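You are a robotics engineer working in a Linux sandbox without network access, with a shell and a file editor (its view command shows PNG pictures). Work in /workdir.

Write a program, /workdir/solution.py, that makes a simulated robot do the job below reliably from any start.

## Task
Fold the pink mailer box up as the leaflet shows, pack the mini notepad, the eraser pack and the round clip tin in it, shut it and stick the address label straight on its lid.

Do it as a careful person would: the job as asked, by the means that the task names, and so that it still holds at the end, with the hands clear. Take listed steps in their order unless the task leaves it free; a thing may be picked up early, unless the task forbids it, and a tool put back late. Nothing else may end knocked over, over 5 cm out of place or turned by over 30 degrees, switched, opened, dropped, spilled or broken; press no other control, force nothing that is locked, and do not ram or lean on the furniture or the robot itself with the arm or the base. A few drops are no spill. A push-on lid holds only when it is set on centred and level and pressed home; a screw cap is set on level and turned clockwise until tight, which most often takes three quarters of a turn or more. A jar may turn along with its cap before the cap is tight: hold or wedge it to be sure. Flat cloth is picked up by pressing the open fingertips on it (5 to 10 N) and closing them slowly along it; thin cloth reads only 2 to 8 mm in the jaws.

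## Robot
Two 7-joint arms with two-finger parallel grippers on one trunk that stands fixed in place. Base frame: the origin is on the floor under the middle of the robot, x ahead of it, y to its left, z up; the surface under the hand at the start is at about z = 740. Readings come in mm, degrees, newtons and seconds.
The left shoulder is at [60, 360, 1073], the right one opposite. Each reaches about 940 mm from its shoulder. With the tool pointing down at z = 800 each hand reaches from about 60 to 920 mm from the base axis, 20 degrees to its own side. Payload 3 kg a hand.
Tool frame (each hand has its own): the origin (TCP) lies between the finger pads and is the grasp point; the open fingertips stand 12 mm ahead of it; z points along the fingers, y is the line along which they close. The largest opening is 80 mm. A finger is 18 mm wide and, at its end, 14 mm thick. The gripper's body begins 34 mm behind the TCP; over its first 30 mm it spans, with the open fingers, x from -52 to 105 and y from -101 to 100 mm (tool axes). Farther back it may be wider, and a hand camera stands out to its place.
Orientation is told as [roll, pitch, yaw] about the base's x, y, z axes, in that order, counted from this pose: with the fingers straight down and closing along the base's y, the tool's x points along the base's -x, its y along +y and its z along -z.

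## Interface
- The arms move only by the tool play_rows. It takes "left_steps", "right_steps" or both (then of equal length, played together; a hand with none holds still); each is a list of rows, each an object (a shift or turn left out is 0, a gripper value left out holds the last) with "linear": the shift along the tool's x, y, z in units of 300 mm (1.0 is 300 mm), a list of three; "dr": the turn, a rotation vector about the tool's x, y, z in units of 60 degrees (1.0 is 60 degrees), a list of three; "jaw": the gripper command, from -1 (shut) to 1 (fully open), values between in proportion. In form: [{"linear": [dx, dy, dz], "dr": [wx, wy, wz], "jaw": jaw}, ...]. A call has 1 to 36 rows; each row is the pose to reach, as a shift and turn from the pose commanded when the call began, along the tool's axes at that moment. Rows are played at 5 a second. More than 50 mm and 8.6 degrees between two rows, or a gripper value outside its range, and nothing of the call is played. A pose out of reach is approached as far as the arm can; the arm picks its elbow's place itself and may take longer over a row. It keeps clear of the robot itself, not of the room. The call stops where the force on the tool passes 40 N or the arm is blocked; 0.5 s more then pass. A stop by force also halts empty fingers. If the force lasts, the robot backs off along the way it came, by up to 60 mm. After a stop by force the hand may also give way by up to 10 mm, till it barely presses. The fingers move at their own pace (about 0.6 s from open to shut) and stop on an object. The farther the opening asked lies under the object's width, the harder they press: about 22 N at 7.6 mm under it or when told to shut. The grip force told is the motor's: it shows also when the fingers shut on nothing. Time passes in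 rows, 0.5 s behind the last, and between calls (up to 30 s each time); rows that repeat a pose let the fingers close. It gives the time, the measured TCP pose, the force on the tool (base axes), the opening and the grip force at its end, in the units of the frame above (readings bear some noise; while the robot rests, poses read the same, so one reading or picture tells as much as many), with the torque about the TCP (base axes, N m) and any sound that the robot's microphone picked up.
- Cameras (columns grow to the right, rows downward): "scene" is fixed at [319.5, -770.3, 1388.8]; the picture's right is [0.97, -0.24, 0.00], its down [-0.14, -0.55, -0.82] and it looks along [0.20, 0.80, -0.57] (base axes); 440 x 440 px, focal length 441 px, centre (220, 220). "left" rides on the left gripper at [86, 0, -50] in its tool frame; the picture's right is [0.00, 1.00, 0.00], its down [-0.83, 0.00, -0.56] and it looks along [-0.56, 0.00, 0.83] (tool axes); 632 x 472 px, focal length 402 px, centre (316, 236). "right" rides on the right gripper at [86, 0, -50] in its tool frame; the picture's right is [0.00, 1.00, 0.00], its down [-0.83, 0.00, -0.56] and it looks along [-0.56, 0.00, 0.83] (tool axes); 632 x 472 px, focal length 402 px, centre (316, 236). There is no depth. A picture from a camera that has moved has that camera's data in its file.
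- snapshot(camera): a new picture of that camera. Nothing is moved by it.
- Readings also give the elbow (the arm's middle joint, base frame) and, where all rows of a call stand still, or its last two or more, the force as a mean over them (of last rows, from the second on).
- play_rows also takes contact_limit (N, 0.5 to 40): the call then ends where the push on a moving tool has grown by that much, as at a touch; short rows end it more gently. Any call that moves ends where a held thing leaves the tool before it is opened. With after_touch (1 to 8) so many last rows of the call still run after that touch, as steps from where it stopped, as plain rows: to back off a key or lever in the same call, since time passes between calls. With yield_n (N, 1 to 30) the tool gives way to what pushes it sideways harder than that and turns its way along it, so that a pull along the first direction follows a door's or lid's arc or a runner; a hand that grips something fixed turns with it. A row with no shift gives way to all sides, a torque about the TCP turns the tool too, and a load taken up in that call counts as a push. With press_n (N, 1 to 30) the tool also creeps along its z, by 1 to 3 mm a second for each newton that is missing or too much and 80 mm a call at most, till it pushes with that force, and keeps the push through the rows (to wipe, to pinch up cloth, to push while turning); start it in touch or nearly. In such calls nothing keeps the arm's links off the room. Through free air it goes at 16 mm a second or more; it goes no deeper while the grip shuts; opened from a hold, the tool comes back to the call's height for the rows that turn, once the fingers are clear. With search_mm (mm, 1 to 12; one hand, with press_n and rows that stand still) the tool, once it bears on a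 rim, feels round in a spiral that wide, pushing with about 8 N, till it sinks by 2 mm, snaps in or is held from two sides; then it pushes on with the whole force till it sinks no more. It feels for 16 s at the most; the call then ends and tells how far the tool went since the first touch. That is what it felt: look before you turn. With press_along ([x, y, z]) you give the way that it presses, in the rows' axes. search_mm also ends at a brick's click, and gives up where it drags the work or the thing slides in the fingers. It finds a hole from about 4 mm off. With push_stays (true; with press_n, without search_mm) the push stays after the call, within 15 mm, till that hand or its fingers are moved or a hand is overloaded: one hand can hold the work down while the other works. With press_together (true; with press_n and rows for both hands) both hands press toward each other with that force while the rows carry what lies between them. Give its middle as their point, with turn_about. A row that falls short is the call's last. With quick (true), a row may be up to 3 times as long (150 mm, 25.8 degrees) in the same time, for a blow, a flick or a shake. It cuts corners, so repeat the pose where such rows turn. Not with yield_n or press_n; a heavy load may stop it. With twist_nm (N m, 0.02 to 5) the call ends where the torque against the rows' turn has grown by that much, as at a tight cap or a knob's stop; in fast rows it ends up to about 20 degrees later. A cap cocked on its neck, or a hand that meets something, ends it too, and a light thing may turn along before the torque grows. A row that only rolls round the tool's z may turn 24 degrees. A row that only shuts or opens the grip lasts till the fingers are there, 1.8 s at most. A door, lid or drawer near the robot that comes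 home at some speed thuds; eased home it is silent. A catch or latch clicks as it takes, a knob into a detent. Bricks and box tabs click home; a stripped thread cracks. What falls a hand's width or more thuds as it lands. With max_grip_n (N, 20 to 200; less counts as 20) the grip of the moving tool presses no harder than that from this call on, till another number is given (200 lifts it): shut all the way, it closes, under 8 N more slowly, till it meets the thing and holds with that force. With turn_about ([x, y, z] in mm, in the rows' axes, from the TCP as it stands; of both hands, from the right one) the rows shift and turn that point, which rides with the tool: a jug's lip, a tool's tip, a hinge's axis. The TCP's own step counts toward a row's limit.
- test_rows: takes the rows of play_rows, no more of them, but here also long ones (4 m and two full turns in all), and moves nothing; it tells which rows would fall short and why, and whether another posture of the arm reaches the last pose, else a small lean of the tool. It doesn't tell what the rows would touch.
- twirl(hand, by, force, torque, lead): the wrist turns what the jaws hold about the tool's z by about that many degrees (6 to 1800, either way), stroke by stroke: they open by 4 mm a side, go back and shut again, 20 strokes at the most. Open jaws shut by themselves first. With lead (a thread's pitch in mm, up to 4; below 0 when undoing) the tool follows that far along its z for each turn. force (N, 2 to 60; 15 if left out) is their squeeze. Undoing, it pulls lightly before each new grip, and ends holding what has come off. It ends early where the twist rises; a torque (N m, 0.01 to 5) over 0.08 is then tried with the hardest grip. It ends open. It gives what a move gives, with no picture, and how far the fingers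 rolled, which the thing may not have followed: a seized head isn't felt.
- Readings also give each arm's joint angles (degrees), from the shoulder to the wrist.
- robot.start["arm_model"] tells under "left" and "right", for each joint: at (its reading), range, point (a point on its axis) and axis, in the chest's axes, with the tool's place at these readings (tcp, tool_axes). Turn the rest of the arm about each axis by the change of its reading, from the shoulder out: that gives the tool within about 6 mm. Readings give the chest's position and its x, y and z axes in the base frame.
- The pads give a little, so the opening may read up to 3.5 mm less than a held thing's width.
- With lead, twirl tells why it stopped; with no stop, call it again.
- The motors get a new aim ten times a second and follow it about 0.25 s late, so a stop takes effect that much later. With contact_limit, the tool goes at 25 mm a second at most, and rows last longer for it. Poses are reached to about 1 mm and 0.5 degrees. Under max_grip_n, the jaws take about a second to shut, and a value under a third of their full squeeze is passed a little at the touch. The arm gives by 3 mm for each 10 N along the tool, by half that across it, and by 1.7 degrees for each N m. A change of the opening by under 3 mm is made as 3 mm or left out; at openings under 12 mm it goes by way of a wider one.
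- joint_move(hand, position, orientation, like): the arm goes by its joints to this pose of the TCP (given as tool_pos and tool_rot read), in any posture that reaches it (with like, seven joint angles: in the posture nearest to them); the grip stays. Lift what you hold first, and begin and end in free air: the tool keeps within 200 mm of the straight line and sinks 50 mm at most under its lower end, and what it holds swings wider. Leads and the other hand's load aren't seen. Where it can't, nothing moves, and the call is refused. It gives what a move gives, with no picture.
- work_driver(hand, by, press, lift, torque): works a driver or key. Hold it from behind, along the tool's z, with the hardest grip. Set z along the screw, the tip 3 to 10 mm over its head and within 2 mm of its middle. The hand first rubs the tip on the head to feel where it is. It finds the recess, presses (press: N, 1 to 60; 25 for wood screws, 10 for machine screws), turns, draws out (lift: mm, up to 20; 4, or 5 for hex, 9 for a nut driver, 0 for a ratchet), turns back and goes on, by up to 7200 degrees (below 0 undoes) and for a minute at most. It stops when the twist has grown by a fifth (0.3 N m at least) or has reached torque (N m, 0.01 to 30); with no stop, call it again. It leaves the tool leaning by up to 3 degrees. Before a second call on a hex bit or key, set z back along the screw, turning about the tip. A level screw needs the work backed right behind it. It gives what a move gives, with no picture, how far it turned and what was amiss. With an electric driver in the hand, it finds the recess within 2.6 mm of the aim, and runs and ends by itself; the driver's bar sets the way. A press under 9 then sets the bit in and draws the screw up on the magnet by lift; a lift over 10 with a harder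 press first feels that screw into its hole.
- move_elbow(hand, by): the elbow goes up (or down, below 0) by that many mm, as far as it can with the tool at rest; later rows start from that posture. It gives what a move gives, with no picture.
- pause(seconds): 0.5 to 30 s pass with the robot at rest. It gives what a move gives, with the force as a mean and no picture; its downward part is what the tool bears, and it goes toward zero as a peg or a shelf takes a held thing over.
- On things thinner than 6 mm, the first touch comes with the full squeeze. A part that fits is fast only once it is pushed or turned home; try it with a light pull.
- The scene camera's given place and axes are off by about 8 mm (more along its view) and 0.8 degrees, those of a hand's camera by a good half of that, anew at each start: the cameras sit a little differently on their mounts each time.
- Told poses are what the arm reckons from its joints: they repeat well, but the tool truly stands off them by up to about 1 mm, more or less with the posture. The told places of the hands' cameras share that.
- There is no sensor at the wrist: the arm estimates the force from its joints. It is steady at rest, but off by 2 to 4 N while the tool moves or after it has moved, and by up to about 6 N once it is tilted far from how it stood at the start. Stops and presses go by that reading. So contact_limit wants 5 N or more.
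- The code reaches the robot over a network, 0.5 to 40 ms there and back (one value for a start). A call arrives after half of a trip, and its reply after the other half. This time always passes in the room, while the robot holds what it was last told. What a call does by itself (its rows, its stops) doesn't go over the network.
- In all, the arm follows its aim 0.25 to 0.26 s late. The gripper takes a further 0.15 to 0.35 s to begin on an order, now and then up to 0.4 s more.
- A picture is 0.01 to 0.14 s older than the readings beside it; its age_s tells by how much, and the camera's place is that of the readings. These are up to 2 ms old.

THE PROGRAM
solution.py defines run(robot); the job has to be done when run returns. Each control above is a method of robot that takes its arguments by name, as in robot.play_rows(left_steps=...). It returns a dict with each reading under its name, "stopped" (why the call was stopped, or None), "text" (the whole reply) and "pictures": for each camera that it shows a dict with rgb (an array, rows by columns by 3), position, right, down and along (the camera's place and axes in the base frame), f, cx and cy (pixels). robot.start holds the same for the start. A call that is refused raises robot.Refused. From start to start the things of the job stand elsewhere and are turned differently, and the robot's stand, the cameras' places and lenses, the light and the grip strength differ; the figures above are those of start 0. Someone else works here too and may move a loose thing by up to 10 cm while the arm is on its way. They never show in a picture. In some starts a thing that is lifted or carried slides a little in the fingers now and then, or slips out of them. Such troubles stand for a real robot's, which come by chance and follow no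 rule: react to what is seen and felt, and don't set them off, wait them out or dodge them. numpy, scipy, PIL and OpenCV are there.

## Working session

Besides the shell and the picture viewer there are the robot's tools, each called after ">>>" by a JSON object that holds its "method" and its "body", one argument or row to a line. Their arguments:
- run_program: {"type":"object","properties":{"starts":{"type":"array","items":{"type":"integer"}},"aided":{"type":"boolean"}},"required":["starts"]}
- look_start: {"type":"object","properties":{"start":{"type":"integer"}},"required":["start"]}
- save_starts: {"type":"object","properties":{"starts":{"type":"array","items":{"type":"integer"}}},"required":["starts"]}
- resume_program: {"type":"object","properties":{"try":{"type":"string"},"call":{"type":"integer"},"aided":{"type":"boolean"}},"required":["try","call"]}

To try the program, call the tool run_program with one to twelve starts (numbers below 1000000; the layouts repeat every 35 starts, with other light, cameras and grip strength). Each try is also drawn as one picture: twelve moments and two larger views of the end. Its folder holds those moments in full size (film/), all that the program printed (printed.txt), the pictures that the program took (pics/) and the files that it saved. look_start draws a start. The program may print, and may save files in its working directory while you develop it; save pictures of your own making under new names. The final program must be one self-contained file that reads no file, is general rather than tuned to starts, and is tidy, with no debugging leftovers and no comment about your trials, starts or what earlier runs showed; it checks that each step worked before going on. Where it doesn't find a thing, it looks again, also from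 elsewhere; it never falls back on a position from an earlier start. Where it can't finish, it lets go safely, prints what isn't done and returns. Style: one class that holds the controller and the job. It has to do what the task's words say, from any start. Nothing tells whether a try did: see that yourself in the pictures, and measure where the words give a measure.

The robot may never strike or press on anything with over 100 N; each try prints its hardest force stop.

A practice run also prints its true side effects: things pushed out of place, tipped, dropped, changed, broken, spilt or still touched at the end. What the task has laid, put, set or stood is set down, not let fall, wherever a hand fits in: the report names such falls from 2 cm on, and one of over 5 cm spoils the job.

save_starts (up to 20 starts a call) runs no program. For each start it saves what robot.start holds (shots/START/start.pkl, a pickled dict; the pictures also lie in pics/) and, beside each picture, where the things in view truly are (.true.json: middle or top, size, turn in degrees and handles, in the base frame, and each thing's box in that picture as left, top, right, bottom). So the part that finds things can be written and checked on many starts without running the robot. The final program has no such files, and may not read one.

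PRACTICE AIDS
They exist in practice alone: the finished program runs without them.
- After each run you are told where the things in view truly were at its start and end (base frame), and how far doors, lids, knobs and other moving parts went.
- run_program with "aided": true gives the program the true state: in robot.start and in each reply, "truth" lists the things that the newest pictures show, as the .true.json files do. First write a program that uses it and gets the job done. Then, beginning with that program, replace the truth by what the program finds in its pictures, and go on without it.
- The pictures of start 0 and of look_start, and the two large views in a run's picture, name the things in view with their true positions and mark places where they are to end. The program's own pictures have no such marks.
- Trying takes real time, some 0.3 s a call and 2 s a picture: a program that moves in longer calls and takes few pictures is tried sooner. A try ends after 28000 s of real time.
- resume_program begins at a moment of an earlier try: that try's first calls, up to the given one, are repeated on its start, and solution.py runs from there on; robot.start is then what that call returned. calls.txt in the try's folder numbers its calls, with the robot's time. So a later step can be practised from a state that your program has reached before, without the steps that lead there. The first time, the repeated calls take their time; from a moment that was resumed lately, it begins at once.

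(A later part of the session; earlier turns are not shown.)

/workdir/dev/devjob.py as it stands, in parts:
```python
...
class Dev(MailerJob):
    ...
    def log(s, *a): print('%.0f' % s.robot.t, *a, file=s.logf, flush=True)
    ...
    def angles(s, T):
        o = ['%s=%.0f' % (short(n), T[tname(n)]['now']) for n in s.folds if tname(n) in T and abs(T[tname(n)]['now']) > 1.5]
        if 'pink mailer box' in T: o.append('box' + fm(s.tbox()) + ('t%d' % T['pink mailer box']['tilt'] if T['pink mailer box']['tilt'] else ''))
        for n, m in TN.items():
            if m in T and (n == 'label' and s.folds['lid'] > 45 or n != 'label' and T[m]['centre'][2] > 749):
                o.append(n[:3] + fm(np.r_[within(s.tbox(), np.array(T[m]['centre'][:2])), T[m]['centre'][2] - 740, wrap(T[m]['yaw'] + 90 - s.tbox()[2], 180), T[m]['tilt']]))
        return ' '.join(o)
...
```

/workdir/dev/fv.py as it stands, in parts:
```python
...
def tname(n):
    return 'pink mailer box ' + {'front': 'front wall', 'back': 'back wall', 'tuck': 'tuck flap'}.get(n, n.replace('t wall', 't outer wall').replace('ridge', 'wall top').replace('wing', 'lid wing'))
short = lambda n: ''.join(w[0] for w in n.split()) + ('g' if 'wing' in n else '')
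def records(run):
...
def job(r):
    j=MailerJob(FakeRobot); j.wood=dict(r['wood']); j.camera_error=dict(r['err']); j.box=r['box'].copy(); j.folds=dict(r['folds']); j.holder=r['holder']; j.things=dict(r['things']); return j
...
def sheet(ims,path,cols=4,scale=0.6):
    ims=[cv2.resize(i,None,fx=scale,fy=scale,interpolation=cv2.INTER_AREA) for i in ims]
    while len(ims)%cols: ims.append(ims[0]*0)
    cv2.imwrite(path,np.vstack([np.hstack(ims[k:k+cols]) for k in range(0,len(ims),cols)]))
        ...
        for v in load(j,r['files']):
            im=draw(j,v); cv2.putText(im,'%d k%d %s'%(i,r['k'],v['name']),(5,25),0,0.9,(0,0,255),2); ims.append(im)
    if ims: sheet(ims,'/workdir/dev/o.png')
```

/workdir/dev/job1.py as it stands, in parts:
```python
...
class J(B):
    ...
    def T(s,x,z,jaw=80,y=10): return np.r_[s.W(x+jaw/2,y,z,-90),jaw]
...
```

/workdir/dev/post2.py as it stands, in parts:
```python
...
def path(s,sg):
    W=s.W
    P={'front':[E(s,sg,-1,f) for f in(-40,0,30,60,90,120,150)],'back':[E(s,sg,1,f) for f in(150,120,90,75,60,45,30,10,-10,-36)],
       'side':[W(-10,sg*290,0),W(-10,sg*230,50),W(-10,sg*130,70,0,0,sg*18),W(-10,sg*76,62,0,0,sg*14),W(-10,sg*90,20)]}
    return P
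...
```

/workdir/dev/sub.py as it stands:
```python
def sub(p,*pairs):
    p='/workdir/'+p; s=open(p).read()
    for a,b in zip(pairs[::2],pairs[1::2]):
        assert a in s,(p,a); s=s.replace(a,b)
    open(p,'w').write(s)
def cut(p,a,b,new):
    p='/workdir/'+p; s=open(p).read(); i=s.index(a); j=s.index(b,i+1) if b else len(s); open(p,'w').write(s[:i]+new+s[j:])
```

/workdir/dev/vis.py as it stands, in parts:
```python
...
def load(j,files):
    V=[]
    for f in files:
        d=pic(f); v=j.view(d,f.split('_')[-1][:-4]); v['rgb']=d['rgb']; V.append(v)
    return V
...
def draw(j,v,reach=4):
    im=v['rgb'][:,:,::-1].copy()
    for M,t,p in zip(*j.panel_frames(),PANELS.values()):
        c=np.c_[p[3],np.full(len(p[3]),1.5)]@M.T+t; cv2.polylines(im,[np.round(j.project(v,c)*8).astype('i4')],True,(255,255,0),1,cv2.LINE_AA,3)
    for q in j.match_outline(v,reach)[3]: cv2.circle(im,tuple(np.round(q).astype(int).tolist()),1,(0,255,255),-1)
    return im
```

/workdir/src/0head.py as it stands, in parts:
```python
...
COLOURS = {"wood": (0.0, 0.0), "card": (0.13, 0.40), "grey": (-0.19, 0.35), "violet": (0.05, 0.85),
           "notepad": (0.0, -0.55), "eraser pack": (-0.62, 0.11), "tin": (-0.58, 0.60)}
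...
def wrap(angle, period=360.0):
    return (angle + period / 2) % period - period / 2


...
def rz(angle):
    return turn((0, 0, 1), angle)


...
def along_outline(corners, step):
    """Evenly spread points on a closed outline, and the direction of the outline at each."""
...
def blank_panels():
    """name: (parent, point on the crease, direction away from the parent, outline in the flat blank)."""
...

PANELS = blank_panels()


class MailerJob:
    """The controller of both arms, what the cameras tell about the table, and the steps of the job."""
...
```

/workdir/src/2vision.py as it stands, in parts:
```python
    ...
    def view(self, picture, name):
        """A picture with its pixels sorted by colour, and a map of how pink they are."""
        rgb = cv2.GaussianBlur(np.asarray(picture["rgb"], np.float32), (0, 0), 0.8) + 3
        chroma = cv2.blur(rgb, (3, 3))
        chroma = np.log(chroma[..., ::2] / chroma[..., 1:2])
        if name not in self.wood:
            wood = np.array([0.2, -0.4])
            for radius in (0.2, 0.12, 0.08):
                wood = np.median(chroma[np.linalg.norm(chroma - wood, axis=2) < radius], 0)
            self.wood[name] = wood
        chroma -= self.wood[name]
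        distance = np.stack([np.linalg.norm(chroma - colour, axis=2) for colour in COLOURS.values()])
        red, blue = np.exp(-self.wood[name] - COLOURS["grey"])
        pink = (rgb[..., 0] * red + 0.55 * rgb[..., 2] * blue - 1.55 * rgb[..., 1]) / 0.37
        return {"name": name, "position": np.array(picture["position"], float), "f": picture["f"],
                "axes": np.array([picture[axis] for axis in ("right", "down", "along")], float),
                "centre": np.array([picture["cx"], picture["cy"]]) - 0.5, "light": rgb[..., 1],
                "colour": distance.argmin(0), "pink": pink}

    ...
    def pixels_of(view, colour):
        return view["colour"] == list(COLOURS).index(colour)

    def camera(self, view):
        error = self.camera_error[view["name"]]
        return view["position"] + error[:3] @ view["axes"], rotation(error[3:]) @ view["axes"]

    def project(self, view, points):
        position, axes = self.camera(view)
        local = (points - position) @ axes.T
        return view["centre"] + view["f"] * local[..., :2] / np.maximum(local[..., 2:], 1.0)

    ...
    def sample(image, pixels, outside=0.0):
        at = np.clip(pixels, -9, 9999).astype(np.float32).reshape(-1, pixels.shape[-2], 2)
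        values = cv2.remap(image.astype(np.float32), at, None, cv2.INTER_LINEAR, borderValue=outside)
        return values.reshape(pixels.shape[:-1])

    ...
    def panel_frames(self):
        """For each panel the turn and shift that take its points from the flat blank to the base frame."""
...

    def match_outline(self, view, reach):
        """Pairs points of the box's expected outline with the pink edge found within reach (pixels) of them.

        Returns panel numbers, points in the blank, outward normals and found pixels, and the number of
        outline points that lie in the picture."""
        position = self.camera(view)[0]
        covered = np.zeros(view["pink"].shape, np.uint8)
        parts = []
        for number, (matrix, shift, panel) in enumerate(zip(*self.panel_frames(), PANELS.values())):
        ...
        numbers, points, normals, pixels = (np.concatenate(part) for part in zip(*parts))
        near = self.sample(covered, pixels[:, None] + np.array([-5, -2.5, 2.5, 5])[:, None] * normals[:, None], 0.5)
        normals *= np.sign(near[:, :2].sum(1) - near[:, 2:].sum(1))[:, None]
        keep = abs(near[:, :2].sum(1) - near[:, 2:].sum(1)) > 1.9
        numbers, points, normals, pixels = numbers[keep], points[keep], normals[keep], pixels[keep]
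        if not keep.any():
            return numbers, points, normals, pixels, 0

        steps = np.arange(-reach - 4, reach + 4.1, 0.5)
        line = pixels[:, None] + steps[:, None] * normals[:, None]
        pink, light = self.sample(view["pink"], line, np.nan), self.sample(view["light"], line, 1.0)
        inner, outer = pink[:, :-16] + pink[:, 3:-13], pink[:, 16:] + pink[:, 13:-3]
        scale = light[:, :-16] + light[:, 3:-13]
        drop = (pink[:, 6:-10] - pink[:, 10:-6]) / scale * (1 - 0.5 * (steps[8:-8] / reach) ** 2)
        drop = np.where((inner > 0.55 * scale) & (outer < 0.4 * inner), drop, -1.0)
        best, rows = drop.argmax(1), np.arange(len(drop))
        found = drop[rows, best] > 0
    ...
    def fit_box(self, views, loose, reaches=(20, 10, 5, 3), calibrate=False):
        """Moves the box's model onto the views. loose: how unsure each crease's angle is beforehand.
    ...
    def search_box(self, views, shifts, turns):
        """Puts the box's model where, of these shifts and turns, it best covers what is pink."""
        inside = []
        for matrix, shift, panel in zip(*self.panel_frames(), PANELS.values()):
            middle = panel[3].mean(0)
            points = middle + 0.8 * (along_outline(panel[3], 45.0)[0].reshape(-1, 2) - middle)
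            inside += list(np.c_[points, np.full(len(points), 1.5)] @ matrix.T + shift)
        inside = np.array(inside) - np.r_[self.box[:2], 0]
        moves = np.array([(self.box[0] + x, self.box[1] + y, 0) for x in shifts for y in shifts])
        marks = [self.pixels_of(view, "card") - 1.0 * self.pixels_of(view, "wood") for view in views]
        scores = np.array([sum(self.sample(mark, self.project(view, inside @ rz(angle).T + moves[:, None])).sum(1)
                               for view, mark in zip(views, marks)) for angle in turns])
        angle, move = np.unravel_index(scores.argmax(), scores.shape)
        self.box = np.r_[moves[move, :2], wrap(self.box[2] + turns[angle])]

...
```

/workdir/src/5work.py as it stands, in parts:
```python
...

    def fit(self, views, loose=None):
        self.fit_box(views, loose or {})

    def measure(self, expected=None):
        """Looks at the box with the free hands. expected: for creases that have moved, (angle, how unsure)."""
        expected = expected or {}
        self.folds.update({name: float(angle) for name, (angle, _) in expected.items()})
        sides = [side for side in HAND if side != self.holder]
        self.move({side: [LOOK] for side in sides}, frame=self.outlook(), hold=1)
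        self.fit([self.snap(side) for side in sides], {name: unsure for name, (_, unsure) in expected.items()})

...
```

View /workdir/dev/o.png

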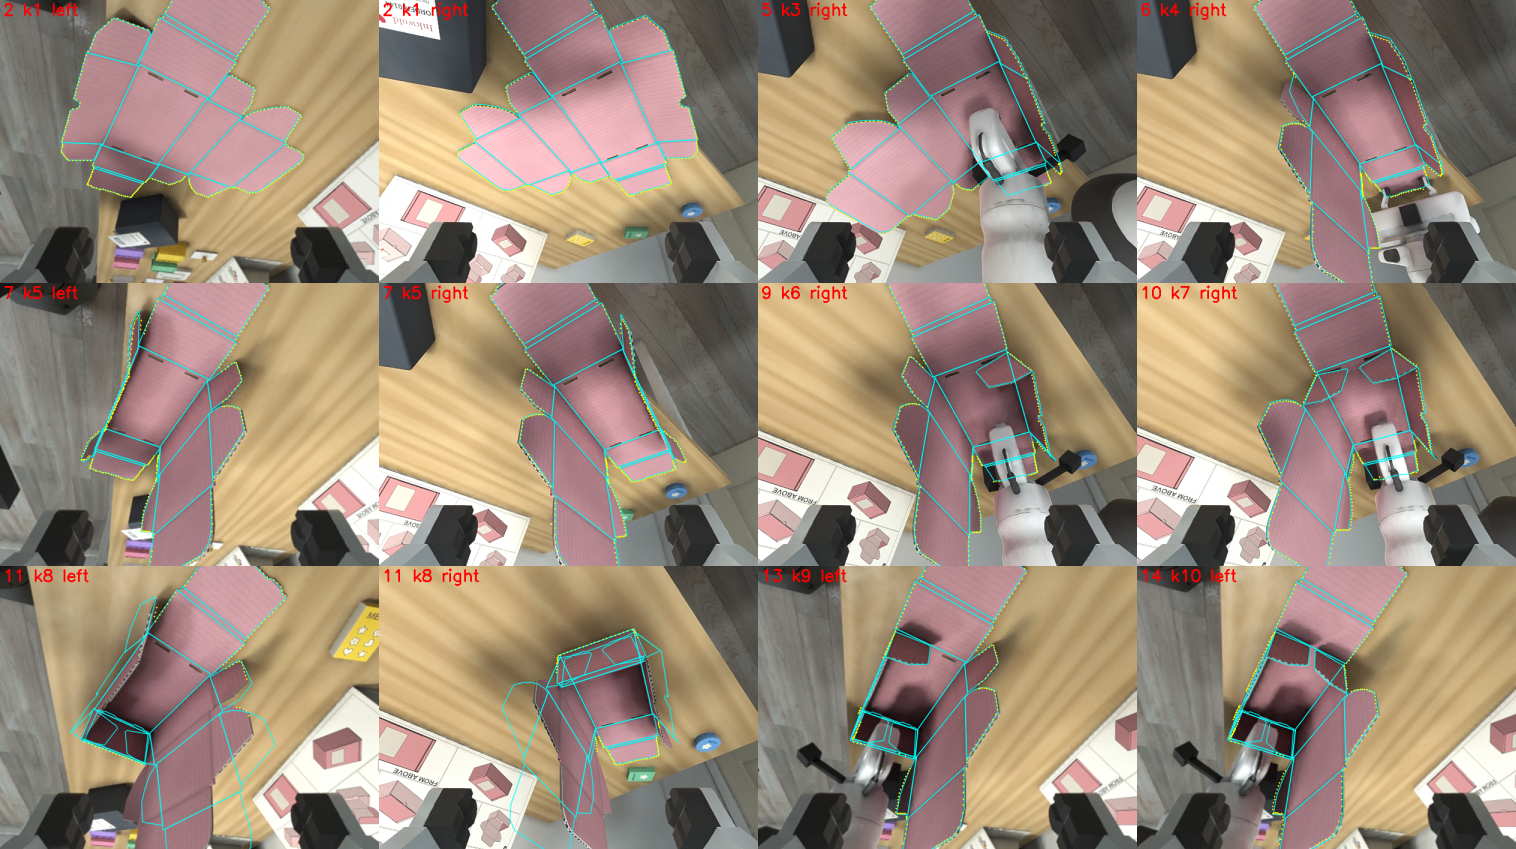

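```bash
cd /workdir && cat dev/sub.py && grep -n "measure(\|self.fit(\|fit_box\|search_box" src/3plan.py && sed -n '/def go_to_stage/,$p' src/3plan.py
```

```text
def sub(p,*pairs):
    p='/workdir/'+p; s=open(p).read()
    for a,b in zip(pairs[::2],pairs[1::2]):
        assert a in s,(p,a); s=s.replace(a,b)
    open(p,'w').write(s)
def cut(p,a,b,new):
    p='/workdir/'+p; s=open(p).read(); i=s.index(a); j=s.index(b,i+1) if b else len(s); open(p,'w').write(s[:i]+new+s[j:])
131:            self.measure()
175:        self.fit([self.snap(side) for side in HAND])
    def go_to_stage(self, stage):
        """Sets aside what is in the way and slides the box to where this stage can be done."""
        for _ in range(8):
            route = self.plan_route(list(STAGES)[list(STAGES).index(stage):])
            way = route[stage]
            for name in [name for name, thing in self.things.items() if self.blocks({stage: way}, thing[:2])]:
                self.set_aside(name, self.free_spot(name, route))
            if len(way) == 1:
                return
            self.let_go()
            self.elbows_up()
            if self.folds["front"] < 45:
                self.slide_blank(way)
            else:
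                self.slide_box(way)
            self.measure()
            if np.linalg.norm(wrap(self.box - way[-1]) * (1, 0.5, 1.5)) < 7:
                return
        raise Stuck("the box does not come to its place")

    def slide(self, holds, way):
        """Moves the hands, which keep their poses in the box frame, so that the box follows a way."""
        way = np.linspace(way[:-1], way[1:], 2, endpoint=False, axis=1).reshape(-1, 3).tolist() + [way[-1]]
        way = ndimage.uniform_filter1d(np.pad(way, ((2, 2), (0, 0)), "edge"), 5, axis=0)
        self.follow({side: [self.in_base(side, pose, frame) for frame in way] for side, pose in holds.items()}, hold=1)
        self.box = way[-1]

    def slide_blank(self, way):
        """Cages the flat blank with the shut fingers in two opposite corners, and slides it as far as they can."""
        def merit(cost):
            count = max(np.argmax(np.r_[cost, np.inf] > 10), 2)
            return cost[:count].max() - 3 * count, count

        choices = []
        for x, y in rectangle(-1, 1, -1, 1):
            cost, yaws = self.corner_cost(way, (70 * x, 155 * y)) + 5 * (x * y * (way[-1, 2] - way[0, 2]) < -10), {}
            for side in HAND:
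                options = []
                for yaw in range(-360, 361, 90):
                    hands = np.c_[swept(way, [(72 * x * side, 160 * y * side)])[:, 0], way[:, 2] + side * yaw]
                    own = side * hands[:, 2]
                    extra = self.crowding(hands, [(-31, 31, -102, 102), (-110, 54, -25, 25)], 15) \
                        + lack(own, -160) + lack(80, own) + 0.01 * abs(own + 30)
                    options.append((merit(extra), yaw, extra))
                _, yaws[side], extra = min(options, key=lambda option: option[0])
                cost = cost + extra
            choices.append((merit(cost), x, y, yaws))
        (_, count), x, y, yaws = min(choices, key=lambda choice: choice[0])

        def corners(gap, heights):
            sizes = {side: (14, 9) if yaws[side] % 180 else (9, 14) for side in HAND}
            return {side: np.array((x * side * (58 + size[0] + gap), y * (143.2 + size[1] + gap), height, yaws[side], 0, 0))
                    for (side, size), height in zip(sizes.items(), np.broadcast_to(heights, 2))}

        def visit(gap, heights, **options):
            self.move({side: [pose] for side, pose in corners(gap, heights).items()}, jaw=0, **options)

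        self.box = way[0]
        visit(5, 140, hold=1)
        self.fit([self.snap(side) for side in HAND])
        if np.linalg.norm((self.box - way[0]) * (1, 1, 3)) < 12:
            visit(5, 12, step=30)
            for leg in np.array_split(way[1:count], (count + 4) // 6):
                heights = [self.touch_table(side, pose) + 1.0 for side, pose in corners(4, 0).items()]
                visit(4, heights)
                visit(0.5, heights, step=2)
                self.slide(corners(0.5, heights), np.r_[[self.box], leg])
                visit(4, heights, step=2)
            visit(4, 12, step=6)
            visit(4, 140)
        self.box[2] = wrap(self.box[2])

    def slide_box(self, way):
        """Takes the box by its upright front wall and slides it."""
        side = LEFT if way[:, 1].mean() < 0 else RIGHT
        angle = self.folds["front"] + 2

        def wall(height, opening):
            x, z = (-56.5, 1.5) + height * unit(180 - angle)
            return x, 35, z, -90, angle - 90, 0, opening

        self.go(side, (-110, 130, 190, -90, angle - 90, 0, 44), wall(110, 44))
        self.go(side, wall(46, 44), step=20)
        self.go(side, wall(46, 0), hold=5)
        if self.sense(side, "width") > 0.8:
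            self.slide({side: wall(46, 0)}, way)
        self.go(side, wall(46, 44), hold=4)
        self.go(side, wall(110, 44), (-110, 130, 190, -90, angle - 90, 0, 44))
```

```bash
cd /workdir && python dev/fv.py 078_start32 16 17 19 20 21 22 >/dev/null
```

```text
Traceback (most recent call last):
  File "/workdir/dev/fv.py", line 29, in <module>
    r=R[i]; j=job(r); settrue(j,r)
                      ~~~~~~~^^^^^
  File "/workdir/dev/fv.py", line 18, in settrue
    T=r['truth']; t=T['pink mailer box']; j.box=np.r_[t['centre'][:2],wrap(t['yaw']+90)]
                    ~^^^^^^^^^^^^^^^^^^^
KeyError: 'pink mailer box'
```

View /workdir/dev/o.png

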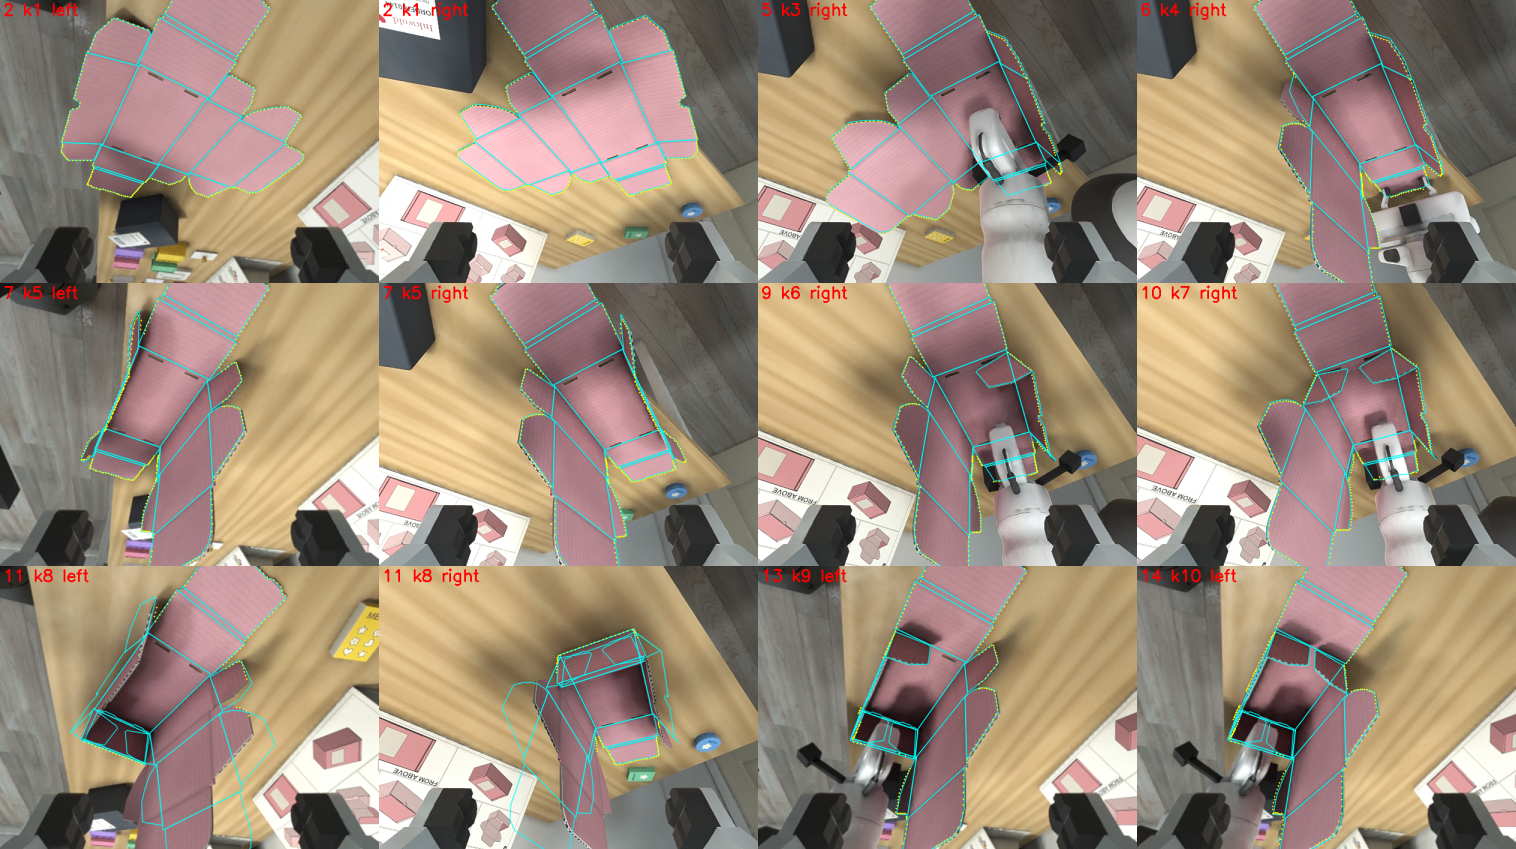

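```bash
cd /workdir && cat > /tmp/p.py <<'EOF'
import sys; sys.path.insert(0,'/workdir/dev')
from sub import *
sub('src/0head.py','''PANELS = blank_panels()
''','''PANELS = blank_panels()
OUTLINES = [along_outline(panel[3], 6.0) for panel in PANELS.values()]
BOUNDS = np.array([(panel[3].min(0) + 2, panel[3].max(0) - 2) for panel in PANELS.values()])
''')
cut('src/2vision.py','    def match_outline','        steps = np.arange(-reach','''    def render(self, view):
        """The pixels that the box's model covers, and its edges as panel numbers, points in the blank,
        normals in the picture and pixels."""
        position = self.camera(view)[0]
        covered = np.zeros(view["pink"].shape, np.uint8)
        parts = [(np.zeros(0, int), np.zeros((0, 3)), np.zeros((0, 2)), np.zeros((0, 2)))]
        for number, (matrix, shift, panel) in enumerate(zip(*self.panel_frames(), PANELS.values())):
            face = 3.0 * (matrix[:, 2] @ (position - shift) > 1.5)
            corners = np.insert(panel[3], 2, face, 1) @ matrix.T + shift
            if ((corners - position) @ view["axes"][2]).min() < 15:
                continue
            cv2.fillPoly(covered, [np.round(self.project(view, corners) * 8).astype(np.int32)], 1, shift=3)
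            points, directions = np.insert(OUTLINES[number][0], 2, face, 1), OUTLINES[number][1] @ matrix.T[:2]
            pixels, ahead = self.project(view, points @ matrix.T + shift + np.stack([0 * directions, directions]))
            normals = (ahead - pixels)[:, ::-1] * (1, -1)
            normals /= np.maximum(np.linalg.norm(normals, axis=1, keepdims=True), 1e-6)
            parts.append((np.full(len(points), number), points, normals, pixels))
        return covered, *(np.concatenate(part) for part in zip(*parts))

    def hidden(self, view, points):
        """Which points of the base frame lie behind a panel of the box."""
        matrices, shifts = self.panel_frames()
        eye = (self.camera(view)[0] - shifts)[:, None] @ matrices
        rays = (points - shifts[:, None]) @ matrices - eye
        share = (1.5 - eye[..., 2:]) / np.where(rays[..., 2:] == 0, 1e-6, rays[..., 2:])
        hits = (eye + share * rays)[..., :2]
        inside = (share > 0) & (share < 0.97) & (hits > BOUNDS[:, :1]) & (hits < BOUNDS[:, 1:])
        return inside.all(2).any(0)

    def agreement(self, view):
        """How well the model covers what is pink in a view, and how many of its edges lie on edges in it."""
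        covered, numbers, points, normals, pixels = self.render(view)
        matrices, shifts = self.panel_frames()
        seen = ~self.hidden(view, np.einsum("nij,nj->ni", matrices[numbers], points) + shifts[numbers])
        across = pixels[:, None] + np.arange(-3, 3.1, 1.5)[:, None] * normals[:, None]
        light = np.log(self.sample(view["light"], across, np.nan))
        contrast = np.minimum(abs(light[:, 2:] - light[:, :-2]).max(1) / 0.2, 1)
        return view["marks"][covered > 0].sum() / 100 + np.nansum(contrast[seen] - 0.4)

    def scan_crease(self, views, name, angles):
        """Sets a crease to that of the angles which agrees best with the views."""
        expected, scores = self.folds[name], []
        for self.folds[name] in angles:
            scores.append(sum(map(self.agreement, views)))
        self.folds[name] = angles[np.argmax(scores - 0.02 * abs(angles - expected))]

    def match_outline(self, view, reach):
        """Pairs points of the box's expected outline with the pink edge found within reach (pixels) of them.

        Returns panel numbers, points in the blank, outward normals and found pixels, and the number of
        outline points that lie in the picture."""
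        covered, numbers, points, normals, pixels = self.render(view)
        near = self.sample(covered, pixels[:, None] + np.array([-5, -2.5, 2.5, 5])[:, None] * normals[:, None], 0.5)
        normals *= np.sign(near[:, :2].sum(1) - near[:, 2:].sum(1))[:, None]
        keep = abs(near[:, :2].sum(1) - near[:, 2:].sum(1)) > 1.9
        numbers, points, normals, pixels = numbers[keep], points[keep], normals[keep], pixels[keep]
        if not keep.any():
            return numbers, points, normals, pixels, 0

''')
sub('src/2vision.py','''        distance = np.stack([np.linalg.norm(chroma - colour, axis=2) for colour in COLOURS.values()])
''','''        colour = np.argmin([np.linalg.norm(chroma - colour, axis=2) for colour in COLOURS.values()], 0)
        marks = np.array([{"card": 1.0, "wood": -1.0}.get(name, -0.3) for name in COLOURS])[colour]
''','"colour": distance.argmin(0), "pink": pink}','"colour": colour, "pink": pink, "marks": marks}',
'''        marks = [self.pixels_of(view, "card") - 1.0 * self.pixels_of(view, "wood") for view in views]
        scores = np.array([sum(self.sample(mark, self.project(view, inside @ rz(angle).T + moves[:, None])).sum(1)
                               for view, mark in zip(views, marks)) for angle in turns])
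''','''        scores = np.array([sum(self.sample(view["marks"], self.project(view, inside @ rz(angle).T + moves[:, None]))
                               for view in views).sum(1) for angle in turns])
''')
cut('src/5work.py','    def fit(self','    def measure','''    def fit(self, views, moved=()):
        """Brings the box's model up to date; tells whether it agrees with the views. moved: creases worked on."""
        settled = {name: 4 for name, angle in self.folds.items() if name not in moved and (angle or "ear" in name)}
        for _ in range(2 if moved else 0):
            for name in moved:
                self.scan_crease(views, name, np.arange(-30.0 if "ear" in name else -6.0, 125, 3))
            self.fit_box(views, {**settled, **dict.fromkeys(moved, 3)})
        share, unsure = self.fit_box(views, {**settled, **dict.fromkeys(moved, 3)})
        return share, unsure["place"]

''')
EOF
python /tmp/p.py && cat > dev/fe.py <<'EOF'
"""sequential offline evaluation: fe.py run [draw idx...]"""
from fv import *
import time
R=records(sys.argv[1]); show=list(map(int,sys.argv[2:])); folds=dict(R[0]['folds']); ims=[]
for i,r in enumerate(R):
    if len(r['files'])<len(r['n']): continue
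    j=job(r); j.folds=dict(folds); j.folds.update({n:r['folds'][n] for n in r['loose']}); V=load(j,r['files']); t=time.time()
    q=j.fit(V,list(r['loose'])); folds=dict(j.folds); T=r['truth']; b=T.get('pink mailer box')
    e=wrap(j.box-np.r_[b['centre'][:2],b['yaw']+90]) if b else ''
    print(i,'k%d'%r['k'],np.round(np.ravel(q)*100).astype(int),e,*['%s%s=%.0f/%.0f'%('*'*(n in r['loose']),short(n),j.folds[n],T[tname(n)]['now']) for n in j.folds if tname(n) in T and (n in r['loose'] or abs(j.folds[n]-T[tname(n)]['now'])>6)],'%.0fs'%(time.time()-t))
    if i in show:
        for v in V:
            im=draw(j,v); cv2.putText(im,'%d k%d %s'%(i,r['k'],v['name']),(5,25),0,0.9,(0,0,255),2); ims.append(im)
if ims: sheet(ims,'/workdir/dev/o.png')
EOF
python dev/fe.py 078_start32 16 17 19 20 21 22
```

```text
0 k1 [87 40] [ 0.1  0.2 -0.4] 0s
1 k1 [100  40] [ 1.1 -0.1  0.2] 0s
2 k1 [100  42] [1.  1.  0.1] 2s
3 k2 [100  48] [ 0.7  0.2 -0.3] 2s
4 k3 [100  49] [ 0.8  0.  -0.1] 0s
5 k3 [80 88] [ 0.5  0.  -0.1] *b=27/24 1s
6 k4 [82 89] [1.5 0.8 0.1] *b=87/88 *l=5/3 lbe=-2/-19 2s
7 k5 [58 76] [ 1.3 -0.1 -0.2] lbe=-2/-19 lfe=-1/-18 rbe=1/-18 rfe=-1/-18 2s
8 k6 [78 55] [ 0.5  0.7 -0. ] lbe=-2/-19 lfe=-1/-18 rbe=1/-18 rfe=0/-18 0s
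9 k6 [71 91] [ 1.2  0.9 -0.2] *f=73/73 lbe=-2/-19 lfe=-1/-18 *rfe=93/92 2s
10 k7 [77 84] [0.6 0.6 0.6] *b=73/74 lbe=-2/-19 lfe=-1/-18 *rbe=87/88 2s
11 k8 [80 65] [1.5 0.8 0. ] lbe=-2/-19 lfe=-3/-18 *rw=89/90 *rr=90/80 *riw=96/100 6s
12 k9 [79 68] [1.  0.5 0.7] lfe=-2/-18 rr=90/79 0s
13 k9 [ 57 137] [ 4.1 -1.7  0.8] *f=88/89 2s
14 k10 [81 90] [-0.8  0.7 -0.6] *b=88/89 2s
15 k11 [89 63] [-0.  -0.7  0.6] *lw=89/90 *lr=87/79 5s
16 k11 [86 62] [ 0.1 -0.7  0.2] *lw=89/90 *lr=93/89 7s
17 k13 [89 61] [ 0.2 -0.4  0.6] lfe=82/90 0s
18 k14 [79 63] [ 0.3  0.3 -0.2] 0s
19 k15 [90 60] [-0.3  0.3 -0.2] lfe=82/90 0s
20 k16 [88 76] [ 0.5 -0.6  0.2] *l=1/2 *t=66/66 lfe=82/90 *lwg=100/98 *rwg=90/104 9s
21 k17 [97 78] [1.2 0.2 0.5] *b=91/91 *l=106/90 t=69/90 rwg=90/103 4s
22 k18 [ 80 104]  l=106/91 t=69/89 rwg=90/103 0s
```

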